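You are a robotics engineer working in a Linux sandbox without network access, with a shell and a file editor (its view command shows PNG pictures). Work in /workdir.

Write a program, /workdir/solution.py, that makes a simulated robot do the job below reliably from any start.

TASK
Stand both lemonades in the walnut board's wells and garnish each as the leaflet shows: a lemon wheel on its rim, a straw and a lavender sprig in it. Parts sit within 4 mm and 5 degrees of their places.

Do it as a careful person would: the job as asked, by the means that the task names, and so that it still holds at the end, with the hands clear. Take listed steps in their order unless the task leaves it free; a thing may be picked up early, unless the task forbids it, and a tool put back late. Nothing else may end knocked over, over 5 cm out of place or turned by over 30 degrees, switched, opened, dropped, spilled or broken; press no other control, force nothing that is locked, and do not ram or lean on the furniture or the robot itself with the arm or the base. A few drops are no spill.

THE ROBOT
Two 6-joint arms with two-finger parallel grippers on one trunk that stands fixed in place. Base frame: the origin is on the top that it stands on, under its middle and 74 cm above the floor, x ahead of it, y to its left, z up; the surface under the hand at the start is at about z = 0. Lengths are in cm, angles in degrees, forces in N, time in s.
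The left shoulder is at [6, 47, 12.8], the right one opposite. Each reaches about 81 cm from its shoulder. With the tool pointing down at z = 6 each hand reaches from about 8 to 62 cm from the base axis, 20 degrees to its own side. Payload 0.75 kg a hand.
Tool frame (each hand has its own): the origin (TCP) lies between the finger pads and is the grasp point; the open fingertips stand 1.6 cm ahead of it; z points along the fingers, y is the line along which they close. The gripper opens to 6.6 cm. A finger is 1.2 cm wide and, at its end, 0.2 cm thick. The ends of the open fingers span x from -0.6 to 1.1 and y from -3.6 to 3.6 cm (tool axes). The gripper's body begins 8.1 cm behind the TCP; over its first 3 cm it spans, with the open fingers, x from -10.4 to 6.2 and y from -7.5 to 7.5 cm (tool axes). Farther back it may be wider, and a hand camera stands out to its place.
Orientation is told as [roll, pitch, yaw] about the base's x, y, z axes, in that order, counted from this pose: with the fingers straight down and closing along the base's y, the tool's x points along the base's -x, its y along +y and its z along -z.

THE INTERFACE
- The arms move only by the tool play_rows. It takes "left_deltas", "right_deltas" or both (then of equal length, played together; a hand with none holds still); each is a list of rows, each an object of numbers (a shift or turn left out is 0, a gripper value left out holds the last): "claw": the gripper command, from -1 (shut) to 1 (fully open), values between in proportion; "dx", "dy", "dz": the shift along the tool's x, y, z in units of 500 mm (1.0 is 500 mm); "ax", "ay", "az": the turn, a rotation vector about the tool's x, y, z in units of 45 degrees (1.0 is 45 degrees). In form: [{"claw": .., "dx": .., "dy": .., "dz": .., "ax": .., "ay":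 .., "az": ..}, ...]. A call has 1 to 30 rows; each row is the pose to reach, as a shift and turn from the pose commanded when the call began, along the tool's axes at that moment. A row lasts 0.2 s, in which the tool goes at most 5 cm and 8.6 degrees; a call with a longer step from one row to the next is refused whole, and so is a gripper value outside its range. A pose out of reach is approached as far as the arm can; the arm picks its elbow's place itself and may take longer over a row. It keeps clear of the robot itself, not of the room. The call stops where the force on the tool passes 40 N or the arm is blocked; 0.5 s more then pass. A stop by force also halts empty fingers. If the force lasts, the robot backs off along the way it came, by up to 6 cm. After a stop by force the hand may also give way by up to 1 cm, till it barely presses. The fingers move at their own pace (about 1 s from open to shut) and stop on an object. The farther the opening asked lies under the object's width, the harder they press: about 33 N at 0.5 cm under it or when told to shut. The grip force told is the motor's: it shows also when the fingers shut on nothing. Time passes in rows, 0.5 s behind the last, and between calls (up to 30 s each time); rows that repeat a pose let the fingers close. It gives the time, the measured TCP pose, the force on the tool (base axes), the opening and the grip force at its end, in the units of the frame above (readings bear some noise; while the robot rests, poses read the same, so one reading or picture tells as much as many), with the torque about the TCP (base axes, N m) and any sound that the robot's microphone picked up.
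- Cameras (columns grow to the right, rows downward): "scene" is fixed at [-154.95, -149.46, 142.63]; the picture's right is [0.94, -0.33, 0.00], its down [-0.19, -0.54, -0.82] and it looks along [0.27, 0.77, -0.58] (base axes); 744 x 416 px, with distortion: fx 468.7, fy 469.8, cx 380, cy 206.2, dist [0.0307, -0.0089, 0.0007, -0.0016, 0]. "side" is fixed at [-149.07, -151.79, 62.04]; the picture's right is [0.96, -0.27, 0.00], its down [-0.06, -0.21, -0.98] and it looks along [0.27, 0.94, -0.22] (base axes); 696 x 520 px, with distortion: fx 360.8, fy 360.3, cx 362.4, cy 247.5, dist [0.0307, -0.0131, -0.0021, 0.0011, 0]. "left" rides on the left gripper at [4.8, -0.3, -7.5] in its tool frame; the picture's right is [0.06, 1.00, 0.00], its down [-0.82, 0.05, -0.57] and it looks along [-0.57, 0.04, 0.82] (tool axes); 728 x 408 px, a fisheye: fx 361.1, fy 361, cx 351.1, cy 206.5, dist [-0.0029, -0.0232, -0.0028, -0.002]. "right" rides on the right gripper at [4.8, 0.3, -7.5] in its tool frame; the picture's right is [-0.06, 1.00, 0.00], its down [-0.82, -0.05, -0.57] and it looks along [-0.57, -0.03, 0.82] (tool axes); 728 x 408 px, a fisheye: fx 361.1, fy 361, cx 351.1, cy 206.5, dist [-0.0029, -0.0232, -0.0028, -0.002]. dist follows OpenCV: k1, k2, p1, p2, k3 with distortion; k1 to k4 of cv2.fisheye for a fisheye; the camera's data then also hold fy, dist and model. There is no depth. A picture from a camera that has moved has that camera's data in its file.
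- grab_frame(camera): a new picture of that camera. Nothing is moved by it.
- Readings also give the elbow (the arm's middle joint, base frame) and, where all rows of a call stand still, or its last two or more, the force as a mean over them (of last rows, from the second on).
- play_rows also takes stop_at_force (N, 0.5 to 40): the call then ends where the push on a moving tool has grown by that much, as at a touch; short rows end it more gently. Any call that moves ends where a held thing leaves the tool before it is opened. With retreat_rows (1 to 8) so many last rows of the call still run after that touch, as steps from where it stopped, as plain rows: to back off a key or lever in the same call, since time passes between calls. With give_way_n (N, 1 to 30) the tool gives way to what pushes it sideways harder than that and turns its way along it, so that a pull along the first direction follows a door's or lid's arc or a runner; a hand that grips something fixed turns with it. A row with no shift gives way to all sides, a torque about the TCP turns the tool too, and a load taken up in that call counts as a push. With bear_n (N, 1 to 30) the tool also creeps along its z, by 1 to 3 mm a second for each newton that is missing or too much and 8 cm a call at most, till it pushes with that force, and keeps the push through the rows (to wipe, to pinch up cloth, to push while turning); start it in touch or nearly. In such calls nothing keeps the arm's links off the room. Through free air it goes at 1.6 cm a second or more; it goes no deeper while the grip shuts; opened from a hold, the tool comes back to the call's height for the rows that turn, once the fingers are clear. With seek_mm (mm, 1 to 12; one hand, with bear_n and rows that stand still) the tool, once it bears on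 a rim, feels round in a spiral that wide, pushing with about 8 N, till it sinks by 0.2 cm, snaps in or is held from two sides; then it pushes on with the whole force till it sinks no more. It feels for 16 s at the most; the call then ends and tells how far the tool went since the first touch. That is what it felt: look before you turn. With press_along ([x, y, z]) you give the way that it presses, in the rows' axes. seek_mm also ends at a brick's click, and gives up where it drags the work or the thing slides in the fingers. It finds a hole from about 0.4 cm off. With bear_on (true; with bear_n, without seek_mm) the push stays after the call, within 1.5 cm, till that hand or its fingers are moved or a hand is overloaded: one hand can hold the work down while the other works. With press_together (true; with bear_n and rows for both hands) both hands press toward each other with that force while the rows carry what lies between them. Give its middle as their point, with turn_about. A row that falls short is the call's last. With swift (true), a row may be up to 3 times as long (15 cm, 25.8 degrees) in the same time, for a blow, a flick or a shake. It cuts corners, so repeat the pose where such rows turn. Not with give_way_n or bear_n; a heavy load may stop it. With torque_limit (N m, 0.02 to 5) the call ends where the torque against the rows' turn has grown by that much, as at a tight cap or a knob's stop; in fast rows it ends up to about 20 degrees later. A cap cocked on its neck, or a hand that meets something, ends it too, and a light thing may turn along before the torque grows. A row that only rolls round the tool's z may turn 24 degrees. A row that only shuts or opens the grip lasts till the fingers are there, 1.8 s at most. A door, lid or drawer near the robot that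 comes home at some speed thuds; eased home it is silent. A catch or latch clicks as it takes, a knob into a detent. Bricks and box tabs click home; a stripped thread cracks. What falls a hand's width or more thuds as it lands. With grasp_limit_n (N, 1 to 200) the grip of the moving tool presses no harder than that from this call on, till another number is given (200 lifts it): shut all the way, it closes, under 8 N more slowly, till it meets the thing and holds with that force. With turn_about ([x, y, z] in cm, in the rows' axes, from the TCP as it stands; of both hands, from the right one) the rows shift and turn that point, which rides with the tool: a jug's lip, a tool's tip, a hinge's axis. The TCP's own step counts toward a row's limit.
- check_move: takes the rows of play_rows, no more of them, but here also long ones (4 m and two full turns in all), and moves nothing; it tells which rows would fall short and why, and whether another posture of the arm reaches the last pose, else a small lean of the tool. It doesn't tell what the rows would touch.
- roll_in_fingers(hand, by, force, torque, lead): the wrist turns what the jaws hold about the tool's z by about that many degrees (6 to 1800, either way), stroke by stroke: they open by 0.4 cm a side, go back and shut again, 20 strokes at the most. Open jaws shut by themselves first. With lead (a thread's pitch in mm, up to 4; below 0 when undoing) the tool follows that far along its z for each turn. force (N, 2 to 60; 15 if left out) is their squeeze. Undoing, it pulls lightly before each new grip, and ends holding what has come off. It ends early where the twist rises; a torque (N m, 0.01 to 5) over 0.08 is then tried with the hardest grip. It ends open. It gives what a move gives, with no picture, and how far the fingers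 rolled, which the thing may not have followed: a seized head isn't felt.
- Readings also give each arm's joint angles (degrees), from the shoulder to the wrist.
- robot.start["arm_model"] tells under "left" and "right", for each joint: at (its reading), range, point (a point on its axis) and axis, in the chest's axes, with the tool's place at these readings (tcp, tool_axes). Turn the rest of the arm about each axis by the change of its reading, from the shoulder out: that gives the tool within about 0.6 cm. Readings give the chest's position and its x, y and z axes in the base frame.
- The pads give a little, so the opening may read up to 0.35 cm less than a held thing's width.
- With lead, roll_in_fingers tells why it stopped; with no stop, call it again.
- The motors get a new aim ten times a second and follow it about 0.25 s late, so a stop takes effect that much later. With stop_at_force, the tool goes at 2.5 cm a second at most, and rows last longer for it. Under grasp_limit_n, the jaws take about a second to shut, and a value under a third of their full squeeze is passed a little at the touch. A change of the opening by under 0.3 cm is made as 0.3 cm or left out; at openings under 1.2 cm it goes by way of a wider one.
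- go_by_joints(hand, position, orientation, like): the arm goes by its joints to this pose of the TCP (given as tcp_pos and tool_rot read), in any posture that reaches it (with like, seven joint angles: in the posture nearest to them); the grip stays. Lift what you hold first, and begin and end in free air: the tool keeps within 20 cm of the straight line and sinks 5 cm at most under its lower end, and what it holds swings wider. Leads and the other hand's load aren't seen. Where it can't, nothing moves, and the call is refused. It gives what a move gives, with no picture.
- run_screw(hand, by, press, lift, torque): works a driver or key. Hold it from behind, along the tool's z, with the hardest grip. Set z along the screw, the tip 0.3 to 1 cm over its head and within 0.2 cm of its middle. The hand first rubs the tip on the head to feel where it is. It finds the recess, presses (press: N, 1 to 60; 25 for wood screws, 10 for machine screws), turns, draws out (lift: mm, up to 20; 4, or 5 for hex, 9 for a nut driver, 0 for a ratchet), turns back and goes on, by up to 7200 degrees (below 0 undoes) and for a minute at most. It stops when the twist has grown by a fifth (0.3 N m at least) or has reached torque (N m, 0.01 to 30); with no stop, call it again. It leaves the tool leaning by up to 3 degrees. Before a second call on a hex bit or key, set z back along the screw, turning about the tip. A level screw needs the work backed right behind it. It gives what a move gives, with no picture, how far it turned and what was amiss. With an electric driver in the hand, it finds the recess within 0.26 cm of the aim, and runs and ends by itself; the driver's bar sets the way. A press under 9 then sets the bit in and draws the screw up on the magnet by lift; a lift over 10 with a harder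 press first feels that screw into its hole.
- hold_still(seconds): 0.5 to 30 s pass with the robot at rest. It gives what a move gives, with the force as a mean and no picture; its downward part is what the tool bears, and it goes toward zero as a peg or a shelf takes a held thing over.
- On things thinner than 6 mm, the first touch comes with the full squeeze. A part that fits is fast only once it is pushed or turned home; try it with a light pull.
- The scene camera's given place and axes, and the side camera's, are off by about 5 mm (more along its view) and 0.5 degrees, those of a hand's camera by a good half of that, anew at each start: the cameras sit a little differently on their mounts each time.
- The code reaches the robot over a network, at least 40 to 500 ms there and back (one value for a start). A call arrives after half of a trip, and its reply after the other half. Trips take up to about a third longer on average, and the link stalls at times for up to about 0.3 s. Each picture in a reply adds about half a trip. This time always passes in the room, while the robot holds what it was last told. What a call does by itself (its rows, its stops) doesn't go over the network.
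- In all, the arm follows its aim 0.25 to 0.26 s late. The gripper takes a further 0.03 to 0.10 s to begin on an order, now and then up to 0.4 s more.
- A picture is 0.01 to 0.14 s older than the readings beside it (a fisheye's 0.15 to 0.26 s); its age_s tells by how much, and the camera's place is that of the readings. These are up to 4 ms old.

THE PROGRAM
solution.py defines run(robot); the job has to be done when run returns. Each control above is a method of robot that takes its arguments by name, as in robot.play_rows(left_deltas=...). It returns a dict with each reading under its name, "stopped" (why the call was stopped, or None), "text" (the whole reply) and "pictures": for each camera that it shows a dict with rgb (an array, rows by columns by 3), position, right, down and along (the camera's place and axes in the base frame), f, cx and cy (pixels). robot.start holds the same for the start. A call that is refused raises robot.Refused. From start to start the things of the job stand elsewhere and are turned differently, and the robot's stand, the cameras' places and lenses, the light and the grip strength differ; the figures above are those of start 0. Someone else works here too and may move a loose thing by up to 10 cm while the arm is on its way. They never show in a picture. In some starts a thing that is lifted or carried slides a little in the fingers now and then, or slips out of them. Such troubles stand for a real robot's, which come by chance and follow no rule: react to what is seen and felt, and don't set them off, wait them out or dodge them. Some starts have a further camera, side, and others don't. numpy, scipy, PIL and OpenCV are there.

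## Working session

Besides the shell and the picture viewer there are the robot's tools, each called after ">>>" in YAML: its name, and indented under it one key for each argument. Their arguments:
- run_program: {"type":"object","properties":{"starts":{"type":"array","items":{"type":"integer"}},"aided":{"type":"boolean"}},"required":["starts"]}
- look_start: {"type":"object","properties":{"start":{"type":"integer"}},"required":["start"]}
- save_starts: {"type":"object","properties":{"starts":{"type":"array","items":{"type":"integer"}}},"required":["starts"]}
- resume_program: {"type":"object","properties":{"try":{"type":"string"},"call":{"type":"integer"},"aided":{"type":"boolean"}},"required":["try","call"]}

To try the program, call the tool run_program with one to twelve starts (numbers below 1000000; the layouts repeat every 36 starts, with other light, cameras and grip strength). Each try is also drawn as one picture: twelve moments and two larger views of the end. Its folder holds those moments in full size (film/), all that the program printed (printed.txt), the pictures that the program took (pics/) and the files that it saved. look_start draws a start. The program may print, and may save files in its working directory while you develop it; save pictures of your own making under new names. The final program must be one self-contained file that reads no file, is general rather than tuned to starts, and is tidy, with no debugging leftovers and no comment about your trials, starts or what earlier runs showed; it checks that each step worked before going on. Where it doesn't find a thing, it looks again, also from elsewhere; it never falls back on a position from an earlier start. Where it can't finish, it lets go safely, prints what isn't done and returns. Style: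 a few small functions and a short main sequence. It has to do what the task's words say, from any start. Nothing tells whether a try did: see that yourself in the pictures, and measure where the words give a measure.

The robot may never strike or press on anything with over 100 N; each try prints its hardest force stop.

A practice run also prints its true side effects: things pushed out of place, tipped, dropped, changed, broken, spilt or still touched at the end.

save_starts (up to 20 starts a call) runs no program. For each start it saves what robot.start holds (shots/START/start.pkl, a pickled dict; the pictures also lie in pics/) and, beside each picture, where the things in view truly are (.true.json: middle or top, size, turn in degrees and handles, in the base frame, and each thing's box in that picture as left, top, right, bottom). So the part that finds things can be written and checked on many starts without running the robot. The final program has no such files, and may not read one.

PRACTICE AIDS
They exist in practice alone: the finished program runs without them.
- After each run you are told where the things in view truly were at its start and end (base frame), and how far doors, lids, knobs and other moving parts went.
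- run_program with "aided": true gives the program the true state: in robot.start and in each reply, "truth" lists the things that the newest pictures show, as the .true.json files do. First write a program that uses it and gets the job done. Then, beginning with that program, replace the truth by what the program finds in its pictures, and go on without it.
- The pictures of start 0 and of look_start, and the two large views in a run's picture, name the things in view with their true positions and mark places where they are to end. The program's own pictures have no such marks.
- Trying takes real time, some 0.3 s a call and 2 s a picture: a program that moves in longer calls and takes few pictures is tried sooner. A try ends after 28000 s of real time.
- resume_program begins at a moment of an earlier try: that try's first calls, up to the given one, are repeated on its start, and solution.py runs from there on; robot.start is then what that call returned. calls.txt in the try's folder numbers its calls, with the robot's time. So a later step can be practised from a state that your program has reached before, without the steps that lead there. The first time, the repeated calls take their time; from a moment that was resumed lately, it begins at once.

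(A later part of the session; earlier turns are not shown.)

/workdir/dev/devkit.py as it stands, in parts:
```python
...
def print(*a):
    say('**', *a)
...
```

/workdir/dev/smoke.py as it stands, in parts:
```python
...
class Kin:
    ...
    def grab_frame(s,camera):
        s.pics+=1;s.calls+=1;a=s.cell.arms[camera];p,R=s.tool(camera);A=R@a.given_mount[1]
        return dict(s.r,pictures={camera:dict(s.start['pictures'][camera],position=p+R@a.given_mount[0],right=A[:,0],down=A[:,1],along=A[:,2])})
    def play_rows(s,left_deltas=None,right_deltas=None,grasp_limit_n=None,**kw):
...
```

View /tmp/v.png

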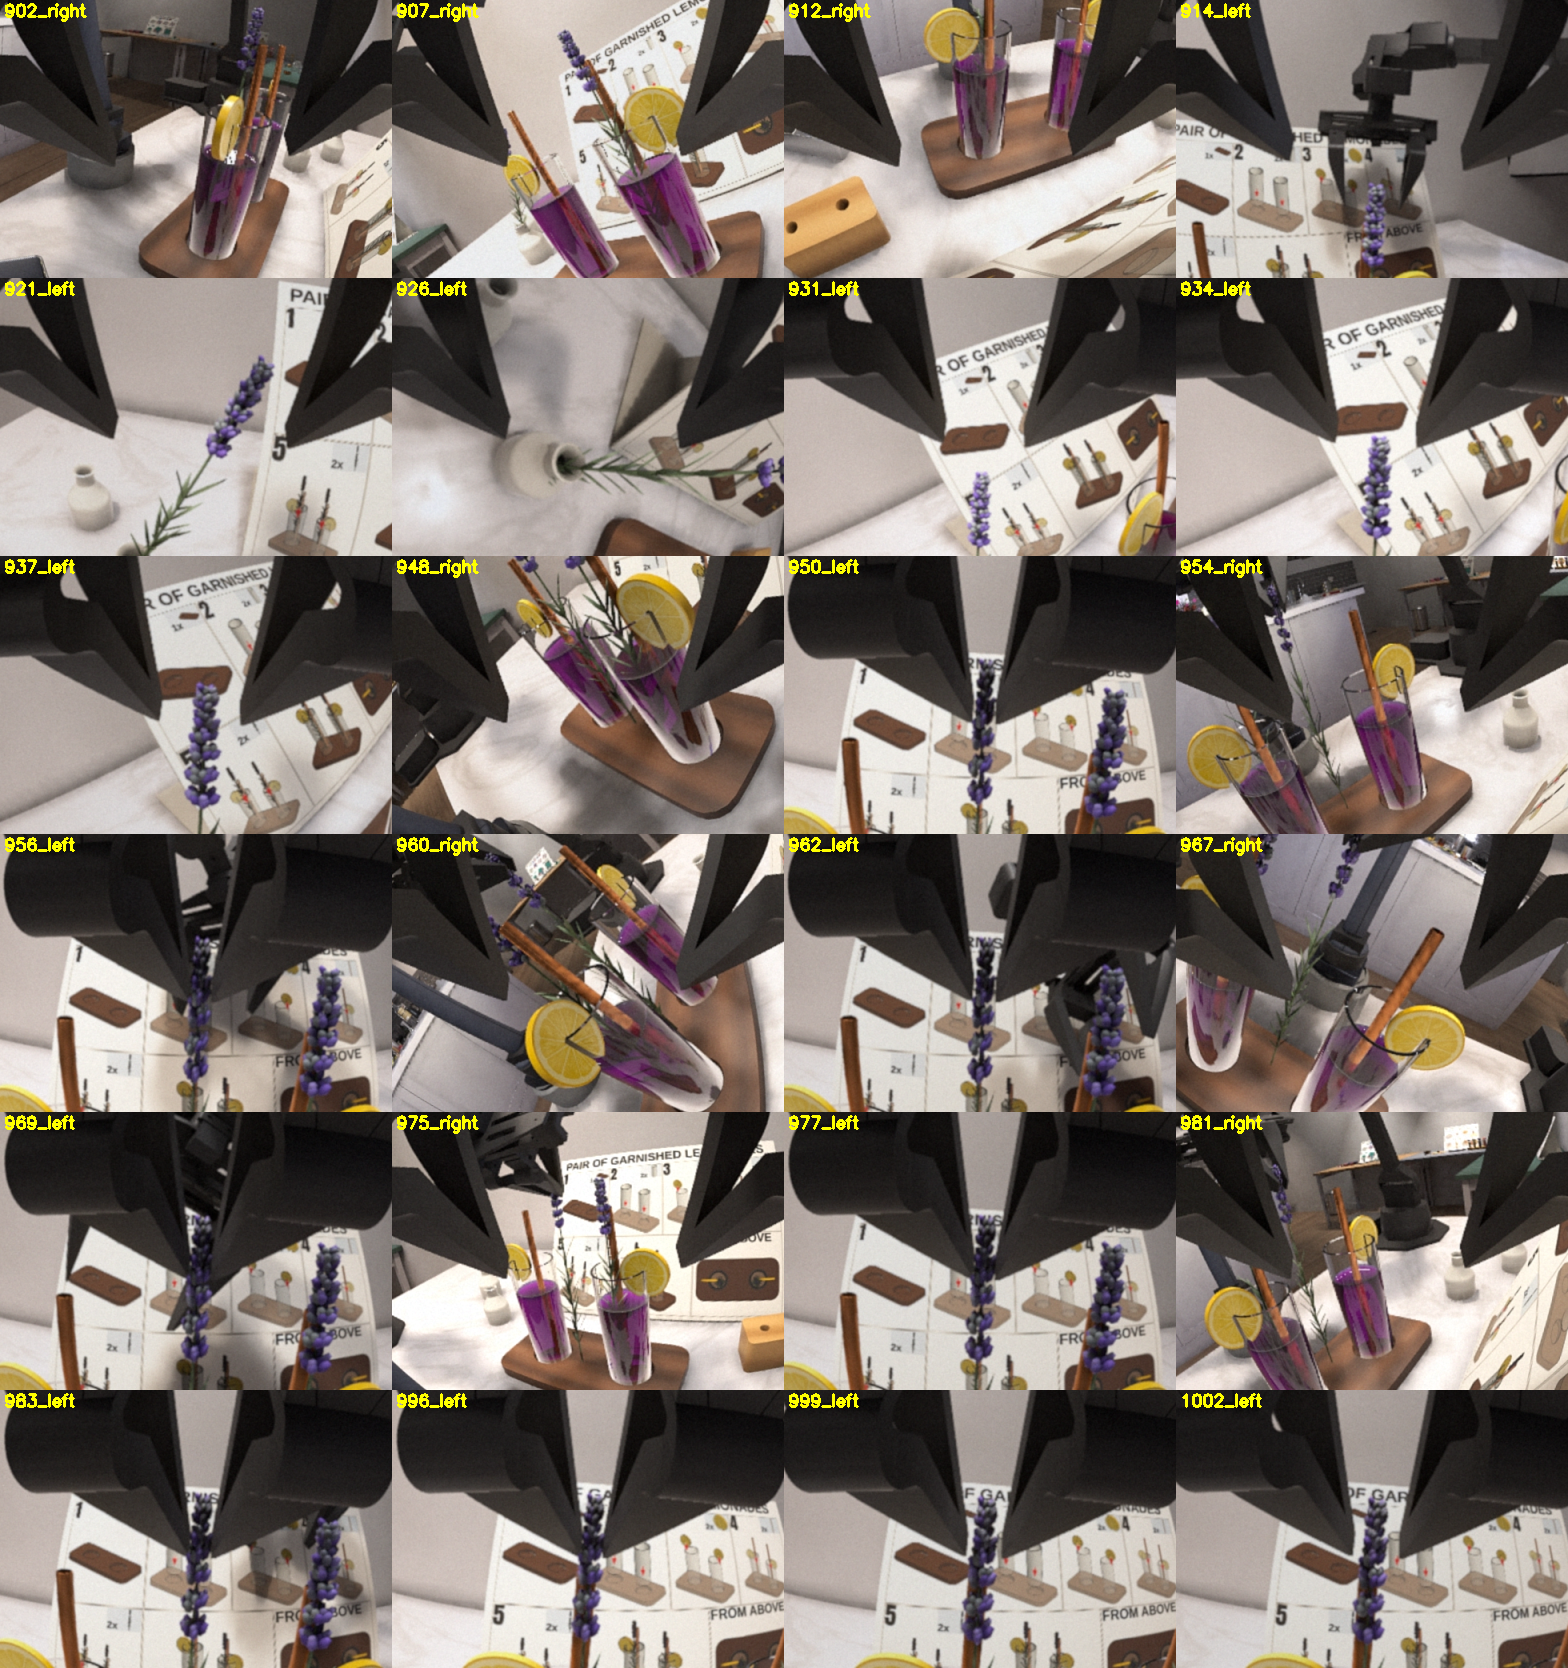

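```bash
cd /workdir; cat src/d_arm.py; tail -3 runs/102_start72/calls.txt; sed -n 860,905p runs/102_start72/calls.txt; ls runs/102_start72/pics | tail -5; cat dev/lab11.py; cat dev/grips.py | head -40
```

```text
# ---------------------------------------------------------------- arms

# The hand as balls [x, y, z, radius] in tool axes; the fingers' y is counted from the pad.
FINGER_BALLS = np.array([[0.3, 0.1, 1.1, 0.55], [0.3, 0.4, 0.1, 0.75], [0.2, 0.9, -1.2, 1.0], [0.8, 1.4, -2.7, 1.2],
                         [-0.9, 1.4, -2.7, 1.2], [1.0, 1.6, -4.6, 1.4], [-1.5, 1.6, -4.6, 1.4], [0.6, 2.0, -6.8, 1.8],
                         [-1.5, 2.0, -6.8, 1.8]])
BODY_BALLS = np.array([[-0.4, y, -10.6, 3.0] for y in (-5.2, -1.8, 1.8, 5.2)] + [
    [5.0, 0, -8.3, 1.6], [-8.0, 0, -10.6, 3.0], [-4.5, 0, -11.5, 2.6], [0, 0, -14.5, 4.0], [0, 0, -20, 3.6]])
# Prior spreads of an arm's calibration: six joint offsets, a shift, and a turn of the camera.
CALIBRATION_SPREAD = np.array([1.5, 1.2, 1.2, 3.5, 1.8, 3.5, 0.35, 0.35, 0.25, 0.2, 0.2, 0.2])


class Arm:
    """One arm: where it truly is, what its camera sees, and how to move it against its joints' friction."""

    def __init__(self, robot, hand):
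        self.robot, self.hand = robot, hand
        self.calibration, self.slack = np.zeros(12), np.zeros(6)
        self.held = None  # in tool axes, turned about its z to suit the fingers
        self.spin = np.eye(3)  # turns it back to its own axes
        self.origin = None  # the poses after and before lifting it
        self.read(robot.start)
        p, R = forward(hand, self.q)[:2]
        self.picture = robot.start["pictures"][hand]
        axes = Rotation.from_matrix(np.array([self.picture[name] for name in ("right", "down", "along")], float).T)
        self.given_mount = self.mount = R.T @ (self.picture["position"] - p), R.T @ axes.as_matrix()

    def call(self, control, **arguments):
        try:
            return getattr(self.robot, control)(**arguments)
        except self.robot.Refused as refusal:
            raise Trouble(f"the {self.hand} arm refuses: {refusal}") from refusal

    def read(self, reply):
        R = Rotation.from_euler("xyz", reply[self.hand + "_tool_rot"], degrees=True).as_matrix() @ DOWN
        self.q = inverse(self.hand, np.array(reply[self.hand + "_tcp_pos"], float), R)
        self.gap, self.squeeze, self.reply = reply[self.hand + "_finger_gap"], reply[self.hand + "_gripper_force"], reply

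    def true_tool(self, q, calibration=None):
        calibration = self.calibration if calibration is None else calibration
        p, R = forward(self.hand, q + calibration[:6])[:2]
        return p + calibration[6:9], R

    def true_mount(self, calibration=None):
        D = turn((self.calibration if calibration is None else calibration)[9:])
        return 1.6 * Z + D @ (self.mount[0] - 1.6 * Z), D @ self.mount[1]

    @property
    def tool(self):
        return self.true_tool(self.q)

    @property
    def pose(self):
        return pose_of(self.hand, *self.tool)

    @property
    def homeward(self):
        return unit((shoulder(self.hand) - self.tool[0]) * [1, 1, 0])

    @property
    def upright_pitch(self):
        """The pitch at which the held thing is upright."""
        return np.degrees(np.arctan2(-self.held.R[0, 2], -self.held.R[2, 2]))

    def joints(self, poses):
        """The readings at which the tool truly has these poses."""
        return inverse(self.hand, poses[..., :3] - self.calibration[6:9], axes_of(poses)) - self.calibration[:6]

    def view_of(self, picture, q, gap):
        view = View(picture, self.true_tool(q), self.true_mount(), gap)
        view.q = q
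        return view

    def look(self):
        self.read(self.call("hold_still", seconds=0.5))
        self.check_hold()
        return self.view_of(self.call("grab_frame", camera=self.hand)["pictures"][self.hand], self.q, self.gap)

    def check_hold(self):
        if self.held and (self.gap < 0.15 or self.squeeze < 0.8):
            thing, self.held = self.held.carried(*self.tool), None
            raise Slipped(self, thing)

    def balls(self, poses, opened=0):
        """Centres and radii of balls that fill the arm, the hand and its load (or the hand opened so wide) at some poses."""
        load, sizes = self.held.balls() if self.held and not opened else (np.zeros((0, 3)), [])
        local = np.vstack([finger_points(FINGER_BALLS[:, :3], opened or self.gap), BODY_BALLS[:, :3], load])
        hand = poses[..., None, :3] + local @ np.swapaxes(axes_of(poses), -1, -2)
        elbow, wrist = forward(self.hand, self.joints(poses))[2:]
        links = [shoulder(self.hand) + t * (elbow - shoulder(self.hand)) for t in (0.8, 1)]
        links += [elbow + t * (wrist - elbow) for t in (0.2, 0.4, 0.6, 0.8)]
        radii = np.r_[np.tile(FINGER_BALLS[:, 3], 2), BODY_BALLS[:, 3], sizes, [3.2] * 6]
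        return np.concatenate([hand, np.stack(links, -2)], -2), radii

    def rows(self, poses):
        """The rows through some poses. Each joint is led by its sag and its friction's dead band, and eased at the end."""
        slack, last, aims = self.slack, self.q, [self.q + FRICTION * self.slack]
        for q in self.joints(poses):
            slack, last = np.clip(slack + (q - last) / 0.05, -1, 1), q
            aims.append(q + FRICTION * slack)
        aims = np.array(aims + [aims[-1], last])
        elbow, wrist = forward(self.hand, aims)[2:]
        aims[:, 1] -= 0.02 * np.linalg.norm((wrist - shoulder(self.hand))[:, :2], axis=1)
        aims[:, 2] -= 0.017 * np.linalg.norm((wrist - elbow)[:, :2], axis=1)
        p, R = forward(self.hand, aims)[:2]
        rows = np.c_[(p[1:] - p[0]) @ R[0] / 50, turned_by(R[0].T @ R[1:]) / 45]
        return {self.hand + "_deltas": [dict(zip(("dx", "dy", "dz", "ax", "ay", "az"), row)) for row in rows.tolist()]}

    def can_follow(self, corners):
        """Whether the robot keeps clear of itself on a way."""
        poses = polyline([self.pose, *corners], 1, 2)
        poses = poses[np.unique(np.linspace(1, len(poses) - 1, 28).astype(int))]
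        return "meet the robot" not in self.call("check_move", **self.rows(poses))["text"]

    def play(self, poses):
        self.read(self.call("play_rows", **self.rows(poses)))
        self.slack = np.clip(0.4 * (self.joints(poses[-1]) - self.q) / FRICTION, -1, 1)
        self.check_hold()
        if self.reply["stopped"]:
            raise Trouble(f"the {self.hand} arm was stopped: {self.reply['stopped']}")
        if np.linalg.norm(self.tool[0] - poses[-1, :3]) > (0.5 if "out of reach" in self.reply["text"] else 1.8):
            raise Trouble(f"the {self.hand} arm falls short of its aim")

    def move(self, *corners, step=2.5):
        """Go straight from corner to corner."""
        poses = polyline([self.pose, *corners], step, 2 * step)[1:]
        for part in np.array_split(poses, int(np.ceil(len(poses) / 27))):
            self.play(part)

    def settle(self, goal, within=0.1, tries=6, step=1.0):
        """Move to a pose and correct till the readings agree with it."""
        for _ in range(tries):
            self.move(goal, step=step)
            p, R = self.tool
            miss = turned_by(R @ axes_of(goal).T)
            if np.all(np.abs(p - goal[:3]) < within) and np.hypot(*miss[:2]) < 0.5 and abs(miss[2]) < 0.8:
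                return

    def grip(self, *gaps, force=None):
        """Bring the fingers to one opening after another."""
        limit = {"grasp_limit_n": force} if force else {}
        rows = [{"claw": float(np.clip(2 * gap / OPEN - 1, -1, 1))} for gap in gaps for _ in range(4)]
        self.read(self.call("play_rows", **{self.hand + "_deltas": rows}, **limit))


def polyline(corners, step, turn_step):
    """Poses along straight lines between corners, evenly spaced."""
    poses = [corners[0]]
    for a, b in zip(corners, corners[1:]):
        n = max(np.linalg.norm((b - a)[:3]) / step, turning(a, b) / turn_step, 1)
        poses += list(np.linspace(a, b, int(np.ceil(n)) + 1)[1:])
    return np.array(poses)


def turning(a, b):
    """An upper bound on the angle through which the tool turns from pose a to pose b."""
    yaw, pitch, tilt = np.moveaxis(np.abs(b - a)[..., 3:], -1, 0)
    lean = np.sin(np.radians(np.maximum(np.abs(a[..., 4]), np.abs(b[..., 4]))))
    return np.sqrt(yaw ** 2 + pitch ** 2 + tilt ** 2 + 2 * yaw * tilt * lean)


def fit_mount(arm, views):
    """Find where the camera sits on the hand, from the open fingers' edges in the mean of some pictures."""
    picture = dict(views[0].picture, rgb=np.mean([view.picture["rgb"] for view in views], 0))
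    view = View(picture, (np.zeros(3), np.eye(3)), arm.given_mount, OPEN)
    view.free[:] = 1
    fit = measure([view], [Fingers(np.zeros(3), np.eye(3))], [spread(0.25, 0.3), FIXED], (0.6, 0.3, 0.15, 0.07, 0.04))
    if fit.hits.sum() > 0.6 * fit.shown.sum():
        arm.mount = fit.views[0].p, fit.views[0].R


def sight_board(view, guesses):
    """Measure a view's camera against the board; None if the board is near none of the guesses.

    Gives the guess, and a function that tells how badly a camera pose and a board go with the picture.
    """
    fits = [measure([view], [guess], [spread(2, 3), FIXED], (2, 1.2, 0.6, 0.3, 0.2)) for guess in guesses]
    fit = max(fits, key=lambda fit: fit.hits.sum() ** 2 / (fit.shown.sum() + 1), default=None)
    if not fit or fit.hits.sum() < max(70, 0.6 * fit.shown.sum()):
        return None
    seen, guess = fit.views[0], fit.things[0]
    eye, axes, lever = seen.p, seen.R, seen.tool[0] - seen.p
    whiten = np.linalg.inv(np.linalg.cholesky(fit.covariance[:6, :6] + np.diag(spread(0.1, 0.2) ** 2)))

    def misfit(p, R, board):
        D = guess.R @ board.R.T @ R @ axes.T
        return whiten @ np.r_[guess.place(board.local(p)) - eye + D @ lever - lever, turned_by(D)]

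    return guess, misfit


def calibrate(arms, sightings, board):
    """Fit both arms' calibrations and the board's pose to all sightings (arm, readings, misfit) of the board."""
    def board_at(x):
        return board.moved(np.r_[x[:2], 0, 0, 0, x[2]])

    def misfits(x):
        rows = [x[3:] / np.tile(CALIBRATION_SPREAD, len(arms))]
        for arm, q, misfit in sightings:
            calibration = x[3:].reshape(-1, 12)[arms.index(arm)]
            (p, R), (eye, axes) = arm.true_tool(q, calibration), arm.true_mount(calibration)
            row = misfit(p + R @ eye, R @ axes, board_at(x))
            rows.append(row / (1 + row @ row / 40) ** 0.25)
        return np.concatenate(rows)

    x = least_squares(misfits, np.concatenate([np.zeros(3)] + [arm.calibration for arm in arms]), max_nfev=12).x
    for arm, calibration in zip(arms, x[3:].reshape(-1, 12)):
        arm.calibration = calibration
    return board_at(x)
986 1750.8 s play_rows
987 1751.0 s check_move
988 1754.5 s play_rows
860 1505.7 s check_move
861 1510.0 s play_rows
862 1511.2 s hold_still
863 1511.4 s grab_frame
864 1513.7 s play_rows
865 1514.2 s check_move
866 1519.3 s play_rows
867 1520.5 s hold_still
868 1520.7 s grab_frame
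869 1523.0 s play_rows
870 1524.2 s hold_still
871 1524.3 s grab_frame
872 1526.4 s play_rows
873 1527.5 s hold_still
874 1527.8 s grab_frame
875 1529.5 s play_rows
876 1530.8 s play_rows
877 1533.5 s play_rows
878 1537.9 s play_rows
879 1538.6 s check_move
880 1544.9 s play_rows
881 1546.8 s play_rows
882 1547.3 s check_move
883 1550.6 s play_rows
884 1551.9 s hold_still
885 1552.0 s grab_frame
886 1553.4 s hold_still
887 1553.6 s grab_frame
888 1554.3 s check_move
889 1560.0 s play_rows
890 1561.2 s hold_still
891 1561.4 s grab_frame
892 1562.7 s hold_still
893 1562.9 s grab_frame
894 1565.5 s check_move
895 1569.0 s play_rows
896 1570.2 s hold_still
897 1570.4 s grab_frame
898 1571.8 s hold_still
899 1571.9 s grab_frame
900 1573.9 s check_move
901 1578.0 s play_rows
902 1582.1 s play_rows
903 1583.3 s hold_still
904 1583.5 s grab_frame
905 1584.8 s hold_still
983_left.png
996_left.json
996_left.png
999_left.json
999_left.png


def lab(cell):
    for kind in KINDS:
        for well in (0, 1):
            cell.placed[kind, well] = cell.seat(kind, well); cell.verdicts[kind, well] = True
    for rep in range(3):
      for well in (0, 1):
        glass = cell.placed[Glass, well]
        arm = max(cell.arms.values(), key=lambda arm: np.linalg.norm(arm.tool[0] - glass.p)) if rep != 1 else min(cell.arms.values(), key=lambda arm: np.linalg.norm(arm.tool[0] - glass.p))
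        cell.park(cell.other(arm))
        toppled = [np.array([[*glass.p[:2], 4, 14, 18], [*glass.p[:2], 6.5, 18, 25]])]
        seat = cell.seat(Wheel, well); cell.verdicts.pop((Wheel, well))
        side = look_at(cell, arm, [glass, seat], 3, toppled) + [cell.other(arm).look()]
        top = look_at(cell, arm, [cell.board, seat], 1, toppled, slant=0)
        out = []
        for views in (side, side + top, top):
            for yaw in (0.8, 4, 10):
                t = compare(cell, well, views, [seat], spread(0.6, (0.8, 0.8, yaw)))
                out.append('%.1f' % wrap(bearing(t.R[:, 0]) - bearing(seat.R[:, 0]), 0, 180))
            out.append(str((t.place(0 * Z) - cell.seat(Wheel, well).place(0 * Z)) @ seat.R) + ' |')
        print(well, arm.hand, 'top slant %.0f dist %.0f' % (angle_between(top[0].p - seat.p, Z), np.linalg.norm(top[0].p - seat.p)), *out)
        cell.verdicts[Wheel, well] = True
        cell.park(arm)
import sys,glob
run=sys.argv[1]
calls=[l.split() for l in open(f'/workdir/runs/{run}/calls.txt') if l.split() and l.split()[0].isdigit()]
pics=sorted((f.split('/')[-1][:-4] for f in glob.glob(f'/workdir/runs/{run}/pics/*.png') if not f.split('/')[-1].startswith('000')),key=lambda f:int(f.split('_')[0]))
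k=0;out=[];t0=0
for c in calls:
    n,t,name=int(c[0]),float(c[1]),c[3]
    if name=='grab_frame':
        out.append(f'[{n}:{pics[k] if k<len(pics) else "?"}]');k+=1
    elif name=='play_rows': out.append(f'p{t-t0:.1f}')
    elif name=='check_move': out.append('c')
    t0=t
    if n<int(sys.argv[2]): out=[]
print(k,len(pics));print(' '.join(out))
```

```bash
cd /workdir; grep -l -i "N=\|force" runs/0[0-4]*/printed.txt | wc -l; grep -h "RELEASE Sprig\|grip" runs/04[0-9]*/printed.txt | head -20; ls runs | tr '\n' ' '; ls runs/099_start55 runs/100_start55; cat runs/099_start55/printed.txt runs/100_start55/printed.txt runs/09[4-8]*/printed.txt | head -60; cat runs/100_start55/solution.py | tail -30
```

```text
6
grip 0.87 14.3 [0.5, -0.3, 0.4] None 3]
003_start28 004_start0 005_start12 005_start19 005_start2 005_start24 005_start28 005_start6 006_start6 007_start15 008_start3 009_start3 010_start3 011_start3 012_start3 013_start3 014_start3 015_start0 015_start3 016_start0 017_start0 017_start12 017_start3 017_start6 018_start0 019_start0 019_start3 020_start0 020_start3 021_start0 021_start1 021_start2 021_start3 021_start4 021_start5 021_start7 021_start8 022_start0 022_start2 023_start0 024_start0 024_start3 024_start4 024_start8 025_start0 025_start2 025_start4 025_start8 026_start0 026_start10 026_start11 026_start2 026_start3 026_start4 026_start8 026_start9 027_start3 028_start1 028_start13 028_start14 028_start16 028_start17 028_start18 028_start20 028_start21 028_start4 028_start5 029_start1 030_start1 030_start15 030_start22 030_start23 030_start25 030_start26 030_start27 030_start29 030_start30 030_start31 030_start32 030_start33 031_start29 032_start29 033_start29 034_start29 035_start29 036_start29 037_start29 038_start29 039_start29 040_start29 041_start29 042_start29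 043_start1 043_start11 043_start15 043_start2 043_start20 043_start26 043_start31 043_start32 043_start34 043_start35 043_start5 043_start8 044_start11 045_start1 045_start15 045_start19 045_start20 045_start26 045_start30 045_start31 045_start32 045_start34 045_start5 045_start7 045_start8 046_start30 046_start8 047_start20 047_start30 048_start36 048_start39 048_start40 048_start42 048_start45 048_start46 048_start48 048_start49 048_start50 048_start52 048_start53 048_start54 049_start40 050_start40 051_start40 052_start40 053_start40 054_start40 055_start40 056_start40 057_start40 058_start40 059_start40 060_start40 061_start40 062_start40 063_start40 064_start40 065_start40 066_start40 067_start40 068_start40 069_start40 070_start40 071_start40 072_start40 073_start48 074_start48 075_start48 076_start48 077_start48 078_start48 079_start48 080_start48 081_start48 082_start48 083_start48 084_start48 085_start38 085_start47 085_start57 085_start58 085_start59 085_start60 085_start61 085_start63 085_start64 085_start65 085_start69 085_start71 087_start48 088_start48 089_start48 090_start48 091_start65 093_start37 093_start41 093_start43 093_start44 093_start51 093_start55 093_start56 093_start62 093_start66 093_start67 093_start68 093_start70 094_start55 095_start55 096_start55 097_start55 098_start55 099_start55 100_start55 102_start72 102_start74 102_start75 102_start76 102_start78 102_start81 runs/099_start55:
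calls.txt
film
film.png
pics
printed.txt
solution.py

runs/100_start55:
calls.txt
film
film.png
pics
printed.txt
solution.py
spin [1.6, -36.3, 34.3] None 0.75>0.87/13.4 [([17.3, -3.5, 13.3], -12.0, 12)] spin [-5.9, -36.7, 20.1] None 0.75>0.84/15.4 [([17.5, -3.7, 13.3], -17.0, 12)] 2.96 0.1 [19.48, -2.6, 23.64] [-1.9, -36.1, 27.2]
[{'name': 'cut lavender sprig', 'centre': [17.4, -3.4, 13.2], 'size': [1.2, 1.2, 23.0], 'yaw': -17.0, 'tilt': 12, 'foot_top_z': [1.8, 24.7]}, {'name': 'cut lavender sprig', 'centre': [13.6, 6.1, 13.5], 'size': [1.2, 1.2, 23.0], 'yaw': -15.0, 'tilt': 1, 'foot_top_z': [2.0, 25.0]}]
0.75>0.87/14.2 [([17.4, -3.4, 13.3], -17.0, 12)] 1.75>1.75/0.0 1.35>1.37/0.0 [([17.4, -3.4, 13.2], -17.0, 12)] 1.0>1.03/5.0 [([17.4, -3.4, 13.3], -17.0, 13)] 1.35>1.37/0.0 0.9>0.84/32.2! [([17.4, -3.4, 13.3], -17.0, 13)] 0.95>1.06/4.8 1.75>1.75/0.1 0.95>1.03/4.2 1.75>1.75/0.0 0.95>1.03/4.8 1.75>1.71/0.1 0.95>0.80/29.7! 1.75>1.82/0.1 0.95>0.76/27.5 1.75>1.79/0.0 0.95>0.99/1.3 1.75>1.79/0.1 0.95>0.91/2.4! 1.75>1.71/0.0 0.95>0.95/2.4! 1.75>1.75/0.1 0.95>0.95/2.5! 1.75>1.75/0.1 0.95>0.95/1.6! 1.75>1.75/0.0 0.95>0.95/1.4! 1.75>1.75/0.1 0.95>0.99/1.1! 1.75>1.79/0.0 [([17.3, -3.6, 13.0], 52.0, 17)] import numpy as np
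def run(robot):
    def raw(gaps, force=None):
        rows = [dict(claw=float(np.clip(2 * g / 6.6 - 1, -1, 1))) for g in gaps]
        r = robot.play_rows(right_deltas=rows, **({"grasp_limit_n": force} if force else {}))
        print('%s>%.2f/%.1f%s' % (gaps[-1], r["right_finger_gap"], r["right_gripper_force"], '!' if r['stopped'] else ''), end=' ')
    def see():
        r = robot.grab_frame(camera="right")
        print([(t['centre'], t['yaw'], t['tilt']) for t in r.get("truth", []) if "sprig" in t["name"] and t['centre'][1] < 0], end=' ')
    def spin(by):
        n = int(abs(by) // 5) + 1
        rows = [dict(zip(("ax", "ay", "az"), (np.array([-0.826, 0.0, -0.562]) * a / 45).tolist())) for a in np.linspace(0, by, n + 1)[1:]]
        r = robot.play_rows(right_deltas=rows + rows[-1:], turn_about=[0.35, 0, 1.05]); print('spin', r['right_tool_rot'], r['stopped'], end=' ')
    script(raw, see, spin)
def script(raw, see, spin):
    spin(-10); raw([0.75]*8, 200); see()
```

```bash
cd /workdir; for r in 094 095 096 097 098 099; do echo "== $r"; tail -2 runs/${r}_start55/solution.py; cat runs/${r}_start55/printed.txt | cut -c1-400; done; cat > /tmp/head.py <<'E'
import numpy as np
def run(robot):
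    H='left'
    def raw(gaps, force=None):
        rows = [dict(claw=float(np.clip(2 * g / 6.6 - 1, -1, 1))) for g in gaps]
        r = robot.play_rows(**{H+'_deltas':rows}, **({"grasp_limit_n": force} if force else {}))
        print('%s>%.2f/%.1f%s' % (gaps[-1], r[H+"_finger_gap"], r[H+"_gripper_force"], '!' if r['stopped'] else ''), r[H+'_ft_force'], [l for l in r['text'].split('\n') if 'sound' in l.lower() or 'hear' in l.lower()])
    def see():
        r = robot.grab_frame(camera=H)
        print([(t['centre'], t['yaw'], t['tilt']) for t in r.get("truth", []) if "sprig" in t["name"]], r[H+'_tcp_pos'], r[H+'_tool_rot'])
    script(raw, see)
E
cat /tmp/head.py > solution.py; cat >> solution.py <<'E'
def script(raw, see):
    see(); raw([0.75]*8, 200); see()
E
```

```text
== 094
    r = robot.grab_frame(camera="right")
    print([t for t in r.get("truth", []) if "sprig" in t["name"]])
2.96 0.1 [19.48, -2.6, 23.64] [-1.9, -36.1, 27.2]
[{'name': 'cut lavender sprig', 'centre': [17.4, -3.4, 13.2], 'size': [1.2, 1.2, 23.0], 'yaw': -17.0, 'tilt': 12, 'foot_top_z': [1.8, 24.7]}, {'name': 'cut lavender sprig', 'centre': [13.6, 6.1, 13.5], 'size': [1.2, 1.2, 23.0], 'yaw': -15.0, 'tilt': 1, 'foot_top_z': [2.0, 25.0]}]
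== 095
def script(raw, see, spin):
    raw([0.75]*8, 200); see()
0.75>0.87/14.2 [([17.4, -3.4, 13.3], -17.0, 12)] 
== 096
def script(raw, see, spin):
    raw([1.75]*4, 200); raw([1.35]*4); see(); raw([1.0]*8); see()
1.75>1.75/0.0 1.35>1.37/0.0 [([17.4, -3.4, 13.2], -17.0, 12)] 1.0>1.03/5.0 [([17.4, -3.4, 13.3], -17.0, 13)] 
== 097
def script(raw, see, spin):
    raw([1.35]*4, 200); raw([0.9]*8); see()
1.35>1.37/0.0 0.9>0.84/32.2! [([17.4, -3.4, 13.3], -17.0, 13)] 
== 098
    for _ in range(12): raw([0.95]*8, 200); raw([1.75]*4)
    see()
0.95>1.06/4.8 1.75>1.75/0.1 0.95>1.03/4.2 1.75>1.75/0.0 0.95>1.03/4.8 1.75>1.71/0.1 0.95>0.80/29.7! 1.75>1.82/0.1 0.95>0.76/27.5 1.75>1.79/0.0 0.95>0.99/1.3 1.75>1.79/0.1 0.95>0.91/2.4! 1.75>1.71/0.0 0.95>0.95/2.4! 1.75>1.75/0.1 0.95>0.95/2.5! 1.75>1.75/0.1 0.95>0.95/1.6! 1.75>1.75/0.0 0.95>0.95/1.4! 1.75>1.75/0.1 0.95>0.99/1.1! 1.75>1.79/0.0 [([17.3, -3.6, 13.0], 52.0, 17)] 
== 099
def script(raw, see, spin):
    spin(10); raw([0.75]*8, 200); see()
spin [1.6, -36.3, 34.3] None 0.75>0.87/13.4 [([17.3, -3.5, 13.3], -12.0, 12)] 
```

>>> resume_program:
  try: "102_start72"
  call: 876
  aided: true

```text
start 72: the program crashed; ended at 1531 s after 1 calls; force stops 0; side effects: none; picture: runs/103_start72/film.png
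truly, at the start (base frame, cm): walnut serving board middle [20.1, -0.5, 0.9], turned -94.0 degrees; slim lemonade glass middle [15.6, 18.7, 7.5], turned -124.0 degrees; slit lemon wheel middle [6.8, -22.1, 3.2], turned -32.0 degrees; copper straw middle [25.2, -22.7, 10.6], turned -79.0 degrees; cut lavender sprig middle [27.7, 19.5, 11.2], turned -91.0 degrees; slim lemonade glass middle [11.2, 33.9, 7.5], turned -74.0 degrees; slit lemon wheel middle [3.9, -26.8, 3.2], turned -32.0 degrees; copper straw middle [26.3, -28.2, 10.6], turned -79.0 degrees; cut lavender sprig middle [35.2, 28.8, 11.2], turned -111.0 degrees; leaflet middle [42.7, -6.6, 13.3], turned -89.0 degrees; bamboo straw holder middle [25.7, -25.4, 2.5], turned -79.0 degrees; white bud vase middle [27.1, 22.0, 3.5], turned -90.0 degrees; white bud vase middle [35.0, 31.4, 3.5], turned -109.0 degrees; steel garnish dish middle [8.2, -26.2, 1.8], turned -122.0 degrees
truly, at the end (base frame, cm): walnut serving board middle [20.1, -0.5, 0.9], turned -94.0 degrees; slim lemonade glass middle [19.6, -6.3, 8.3], turned -110.0 degrees; slit lemon wheel middle [19.5, -9.1, 15.4], turned -94.0 degrees; copper straw middle [20.4, -5.8, 12.0], turned -62.0 degrees; cut lavender sprig middle [27.4, 19.4, 11.2], turned -90.0 degrees; slim lemonade glass middle [20.6, 5.5, 8.3], turned 82.0 degrees; slit lemon wheel middle [20.8, 8.1, 15.4], turned -93.0 degrees; copper straw middle [21.1, 5.0, 12.0], turned -26.0 degrees; cut lavender sprig middle [19.0, -5.7, 13.5], turned -106.0 degrees; white bud vase middle [27.1, 22.0, 3.5], turned -90.0 degrees; white bud vase middle [35.0, 31.4, 3.5], turned -109.0 degrees; leaflet middle [42.7, -6.6, 13.3], turned -89.0 degrees; bamboo straw holder middle [25.7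, -25.4, 2.5], turned -79.0 degrees; steel garnish dish middle [8.2, -26.2, 1.8], turned -122.0 degrees
Traceback (most recent call last):
  File "solution.py", line 11, in run
    script(raw, see)
    ~~~~~~^^^^^^^^^^
  File "solution.py", line 13, in script
    see(); raw([0.75]*8, 200); see()
    ~~~^^
  File "solution.py", line 10, in see
    print([(t['centre'], t['yaw'], t['tilt']) for t in r.get("truth", []) if "sprig" in t["name"]], r[H+'_tcp_pos'], r[H+'_tool_rot'])
                                                                                                    ~^^^^^^^^^^^^^^
KeyError: 'left_tcp_pos'
```

```bash
cd /workdir; cp old/final_D.py solution.py
```

```text
(no output)
```

```bash
cd /workdir; cat > /tmp/head.py <<'E'
import numpy as np
def run(robot):
    H='left'
    def raw(gaps, force=None, text=False):
        rows = [dict(claw=float(np.clip(2 * g / 6.6 - 1, -1, 1))) for g in gaps]
        r = robot.play_rows(**{H+'_deltas':rows}, **({"grasp_limit_n": force} if force else {}))
        print('%s>%.2f/%.1f' % (gaps[-1], r[H+"_finger_gap"], r[H+"_gripper_force"]), r['stopped'], r[H+'_ft_force'], r[H+'_tcp_pos'], r[H+'_tool_rot'])
        if text: print(r['text'][:700])
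    def see():
        r = robot.grab_frame(camera=H)
        print([(t['centre'], t['yaw'], t['tilt']) for t in r.get("truth", []) if "sprig" in t["name"]])
    script(raw, see)
E
cat /tmp/head.py > solution.py; cat >> solution.py <<'E'
def script(raw, see):
    see(); raw([0.75]*8, 200, True); see()
E
```

```text
(no output)
```

>>> resume_program:
  try: "102_start72"
  call: 876
  aided: true

```text
start 72: the program ran to its end; ended at 1534 s after 3 calls; force stops 0; side effects: gn sprig1 is still touched; picture: runs/104_start72/film.png
truly, at the start (base frame, cm): walnut serving board middle [20.1, -0.5, 0.9], turned -94.0 degrees; slim lemonade glass middle [15.6, 18.7, 7.5], turned -124.0 degrees; slit lemon wheel middle [6.8, -22.1, 3.2], turned -32.0 degrees; copper straw middle [25.2, -22.7, 10.6], turned -79.0 degrees; cut lavender sprig middle [27.7, 19.5, 11.2], turned -91.0 degrees; slim lemonade glass middle [11.2, 33.9, 7.5], turned -74.0 degrees; slit lemon wheel middle [3.9, -26.8, 3.2], turned -32.0 degrees; copper straw middle [26.3, -28.2, 10.6], turned -79.0 degrees; cut lavender sprig middle [35.2, 28.8, 11.2], turned -111.0 degrees; leaflet middle [42.7, -6.6, 13.3], turned -89.0 degrees; bamboo straw holder middle [25.7, -25.4, 2.5], turned -79.0 degrees; white bud vase middle [27.1, 22.0, 3.5], turned -90.0 degrees; white bud vase middle [35.0, 31.4, 3.5], turned -109.0 degrees; steel garnish dish middle [8.2, -26.2, 1.8], turned -122.0 degrees
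truly, at the end (base frame, cm): walnut serving board middle [20.1, -0.5, 0.9], turned -94.0 degrees; slim lemonade glass middle [19.6, -6.3, 8.3], turned -110.0 degrees; slit lemon wheel middle [19.5, -9.1, 15.4], turned -94.0 degrees; copper straw middle [20.4, -5.8, 12.0], turned -62.0 degrees; cut lavender sprig middle [27.3, 19.4, 11.2], turned -95.0 degrees; slim lemonade glass middle [20.6, 5.5, 8.3], turned 82.0 degrees; slit lemon wheel middle [20.8, 8.1, 15.4], turned -93.0 degrees; copper straw middle [21.1, 5.0, 12.0], turned -26.0 degrees; cut lavender sprig middle [19.0, -5.7, 13.5], turned -106.0 degrees; white bud vase middle [27.1, 22.0, 3.5], turned -90.0 degrees; white bud vase middle [35.0, 31.4, 3.5], turned -109.0 degrees; leaflet middle [42.7, -6.6, 13.3], turned -89.0 degrees; bamboo straw holder middle [25.7, -25.4, 2.5], turned -79.0 degrees; steel garnish dish middle [8.2, -26.2, 1.8], turned -122.0 degrees
[([27.4, 19.4, 11.2], -90.0, 24), ([19.0, -5.7, 13.5], -106.0, 3)]
0.75>0.86/13.9 None [-0.5, -0.8, 0.2] [26.96, 15.47, 20.76] [15.6, -36.1, -44.2]
time_s: 1533.8
left_tcp_pos: [26.96, 15.47, 20.76]
left_tool_rot: [15.6, -36.1, -44.2]
left_ft_force: [-0.5, -0.8, 0.2]
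left_mean force: [-0.09, -0.16, -0.1]
left_wrist_torque: [0.03, -0.04, 0.05]
left_finger_gap: 0.86
left_gripper_force: 13.9
left_joint angles: [71.7, -11.6, 0.0, 115.3, -36.9, 56.5, 48.0]
left_elbow: [5.9, 47.21, 43.41]
right_tcp_pos: [17.85, -36.85, 33.39]
right_tool_rot: [6.2, -13.5, 47.1]
right_ft_force: [0.0, 0.5, 0.1]
right_mean force: [-0.23, -0.15, -0.18]
right_wrist_torque: [-0.01, -0.01, -0.02]
right_finger_gap: 6.6
right_gripper_force: 0.0
right_joint angles: [27.1, -41.2, 0.0, 104.6, 10.8, 105.8, -16.8]
right_elbow: [-7.59, -54.0, 39.32]
left joints allow a turn 
[([27.3, 19.4, 11.2], -95.0, 24), ([19.0, -5.7, 13.5], -106.0, 3)]
```

```bash
cd /workdir; cp old/final_D.py solution.py
```

```text
(no output)
```

```bash
cd /workdir; python3 - <<'E'
import cv2,numpy as np
R='runs/102_start72/pics/'
ims=[]
for n in ['829_left','843_left','886_left','889_left','892_left','895_left','937_left','950_left','983_left','996_left','999_left','1002_left']:
    im=cv2.imread(R+n+'.png')[::-1,::-1]
    im=cv2.resize(im[150:408,320:450],None,fx=2,fy=2,interpolation=cv2.INTER_CUBIC)
    im=np.uint8(255*(im/255.)**0.7).copy()
    cv2.putText(im,n,(4,16),0,0.55,(0,255,255),2); ims.append(im)
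cv2.imwrite('/tmp/v.png',np.vstack([np.hstack(ims[:6]),np.hstack(ims[6:])]))
E
python3 dev/grips.py 102_start72 870
```

```text
212 212
[871:934_left] p2.1 [874:937_left] p1.7 p1.3 p2.7 p4.4 c p6.3 p1.9 c p3.3 [885:948_right] [887:950_left] c p5.7 [891:954_right] [893:956_left] c p3.5 [897:960_right] [899:962_left] c p4.1 p4.1 [904:967_right] [906:969_left] c p5.5 p5.5 [911:975_right] [913:977_left] c p4.7 [917:981_right] [919:983_left] c p4.0 p3.6 p2.4 p1.3 p1.3 p6.0 p3.1 p3.0 p3.1 p3.1 [932:996_left] p1.9 [935:999_left] p2.7 [938:1002_left] p4.5 p3.1 p2.1 c p3.7 [945:1009_right] c p5.8 [949:1014_right] c p3.7 [953:1018_right] [955:1020_left] c p3.5 [959:1024_left] c p5.7 [963:1028_left] c p4.3 [967:1032_left] [969:1034_right] c p5.3 [973:1038_left] c p6.5 [977:1042_left] c p4.9 p4.7 [982:1047_left] [984:1049_right] c p6.0 c p3.5
```

View /tmp/v.png

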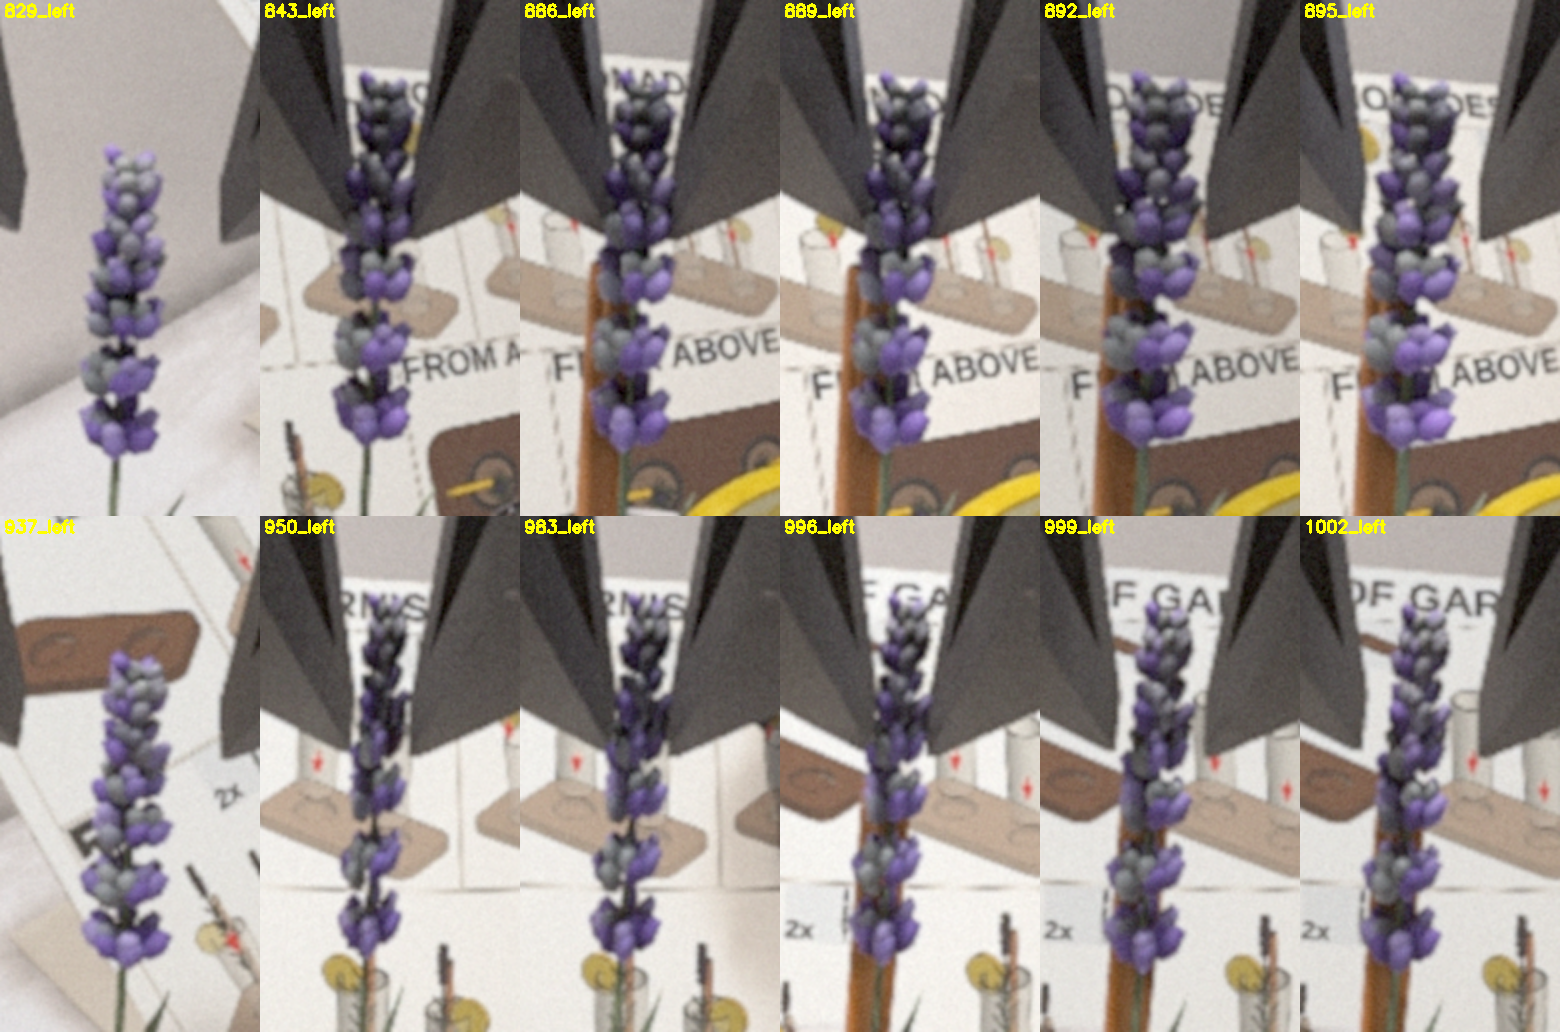

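```bash
cd /workdir; cat /tmp/head.py > solution.py; cat >> solution.py <<'E'
def script(raw, see):
    for i in range(25):
        raw([0.75]*8, 200); raw([3.0]*4)
    see()
E
```

```text
(no output)
```

>>> resume_program:
  try: "102_start72"
  call: 876
  aided: true

```text
start 72: the program ran to its end; ended at 1644 s after 51 calls; force stops 0; side effects: none; picture: runs/105_start72/film.png
truly, at the start (base frame, cm): walnut serving board middle [20.1, -0.5, 0.9], turned -94.0 degrees; slim lemonade glass middle [15.6, 18.7, 7.5], turned -124.0 degrees; slit lemon wheel middle [6.8, -22.1, 3.2], turned -32.0 degrees; copper straw middle [25.2, -22.7, 10.6], turned -79.0 degrees; cut lavender sprig middle [27.7, 19.5, 11.2], turned -91.0 degrees; slim lemonade glass middle [11.2, 33.9, 7.5], turned -74.0 degrees; slit lemon wheel middle [3.9, -26.8, 3.2], turned -32.0 degrees; copper straw middle [26.3, -28.2, 10.6], turned -79.0 degrees; cut lavender sprig middle [35.2, 28.8, 11.2], turned -111.0 degrees; leaflet middle [42.7, -6.6, 13.3], turned -89.0 degrees; bamboo straw holder middle [25.7, -25.4, 2.5], turned -79.0 degrees; white bud vase middle [27.1, 22.0, 3.5], turned -90.0 degrees; white bud vase middle [35.0, 31.4, 3.5], turned -109.0 degrees; steel garnish dish middle [8.2, -26.2, 1.8], turned -122.0 degrees
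truly, at the end (base frame, cm): walnut serving board middle [20.1, -0.5, 0.9], turned -94.0 degrees; slim lemonade glass middle [19.6, -6.3, 8.3], turned -110.0 degrees; slit lemon wheel middle [19.5, -9.1, 15.4], turned -94.0 degrees; copper straw middle [20.4, -5.8, 12.0], turned -62.0 degrees; cut lavender sprig middle [27.4, 19.4, 11.2], turned -137.0 degrees; slim lemonade glass middle [20.6, 5.5, 8.3], turned 82.0 degrees; slit lemon wheel middle [20.8, 8.1, 15.4], turned -93.0 degrees; copper straw middle [21.1, 5.0, 12.0], turned -26.0 degrees; cut lavender sprig middle [19.0, -5.7, 13.5], turned -106.0 degrees; white bud vase middle [27.1, 22.0, 3.5], turned -90.0 degrees; white bud vase middle [35.0, 31.4, 3.5], turned -109.0 degrees; leaflet middle [42.7, -6.6, 13.3], turned -89.0 degrees; bamboo straw holder middle [25.7, -25.4, 2.5], turned -79.0 degrees; steel garnish dish middle [8.2, -26.2, 1.8], turned -122.0 degrees
.05/0.0 None [-0.8, -0.2, -0.8] [26.96, 15.39, 20.93] [15.5, -36.3, -44.2]
0.75>0.85/11.8 None [0.5, 0.2, 0.2] [26.96, 15.39, 20.93] [15.6, -36.3, -44.3]
3.0>3.05/0.0 None [-0.2, 1.3, -0.4] [26.96, 15.39, 20.94] [15.6, -36.3, -44.3]
0.75>0.87/5.6 None [-0.6, -0.1, -0.4] [26.96, 15.39, 20.95] [15.6, -36.3, -44.3]
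3.0>2.97/0.2 None [0.8, 0.9, 1.0] [26.96, 15.39, 20.95] [15.6, -36.3, -44.2]
0.75>0.85/12.8 None [-0.5, -0.5, -0.7] [26.96, 15.4, 20.94] [15.6, -36.3, -44.2]
3.0>3.05/0.0 None [-0.5, 0.8, -0.5] [26.96, 15.4, 20.95] [15.6, -36.3, -44.2]
0.75>0.81/19.8 None [0.2, 0.3, 0.3] [26.96, 15.4, 20.95] [15.5, -36.3, -44.1]
3.0>3.01/0.1 None [0.5, 1.0, -0.4] [26.97, 15.4, 20.95] [15.6, -36.3, -44.1]
0.75>0.85/12.0 None [-0.3, 1.4, -0.4] [26.97, 15.4, 20.96] [15.5, -36.3, -44.1]
3.0>3.04/0.1 None [0.3, -0.4, 0.4] [26.97, 15.4, 20.95] [15.5, -36.4, -44.0]
0.75>0.86/6.4 None [0.0, 1.3, 0.1] [26.97, 15.4, 20.96] [15.6, -36.4, -44.1]
3.0>2.97/0.0 None [-0.2, -0.5, 0.1] [26.97, 15.4, 20.96] [15.5, -36.4, -44.0]
0.75>0.83/16.7 None [0.3, 1.3, 0.3] [26.98, 15.4, 20.96] [15.6, -36.4, -44.0]
3.0>3.03/0.1 None [0.0, -0.5, -0.1] [26.98, 15.4, 20.95] [15.5, -36.4, -43.9]
0.75>0.84/14.1 None [-0.1, -0.3, 0.0] [26.98, 15.4, 20.96] [15.6, -36.4, -43.9]
3.0>3.04/0.0 None [-0.3, -0.5, 0.0] [26.98, 15.4, 20.96] [15.5, -36.4, -43.9]
0.75>0.86/6.4 None [0.4, -0.7, 0.4] [26.98, 15.34, 20.96] [15.7, -36.4, -44.4]
3.0>2.96/0.0 None [0.5, 0.7, -0.3] [27.01, 15.35, 20.91] [15.4, -36.3, -44.2]
0.75>0.84/14.3 None [0.7, -0.4, 0.9] [27.01, 15.36, 20.91] [15.4, -36.3, -44.2]
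3.0>3.04/0.1 None [1.1, -0.1, 0.3] [27.0, 15.36, 20.92] [15.5, -36.3, -44.2]
0.75>0.86/5.4 None [-0.3, 0.5, -0.6] [27.01, 15.37, 20.92] [15.5, -36.3, -44.2]
3.0>2.96/0.0 None [-0.3, -0.2, 0.4] [27.0, 15.38, 20.93] [15.5, -36.3, -44.3]
0.75>0.81/17.1 None [-0.4, 0.5, -0.2] [27.0, 15.38, 20.93] [15.5, -36.3, -44.3]
3.0>3.01/0.0 None [0.6, -0.9, -0.1] [27.0, 15.39, 20.94] [15.6, -36.3, -44.3]
0.75>0.84/12.3 None [0.2, 0.3, -0.3] [27.0, 15.4, 20.94] [15.6, -36.3, -44.3]
3.0>3.04/0.0 None [0.2, -0.7, -0.1] [27.0, 15.4, 20.95] [15.6, -36.3, -44.3]
0.75>0.86/5.4 None [1.1, -1.0, 0.4] [27.01, 15.41, 20.94] [15.6, -36.3, -44.2]
3.0>2.96/0.0 None [0.5, -0.6, 0.3] [27.01, 15.41, 20.94] [15.6, -36.3, -44.2]
0.75>0.85/11.7 None [0.0, 0.3, -1.1] [27.01, 15.42, 20.94] [15.6, -36.3, -44.2]
3.0>3.05/0.1 None [-0.1, 0.2, -0.2] [27.01, 15.42, 20.94] [15.6, -36.3, -44.2]
[([27.4, 19.4, 11.2], -137.0, 24), ([19.0, -5.7, 13.5], -106.0, 3)]
```

```bash
cd /workdir; cp old/final_D.py solution.py
```

```text
(no output)
```

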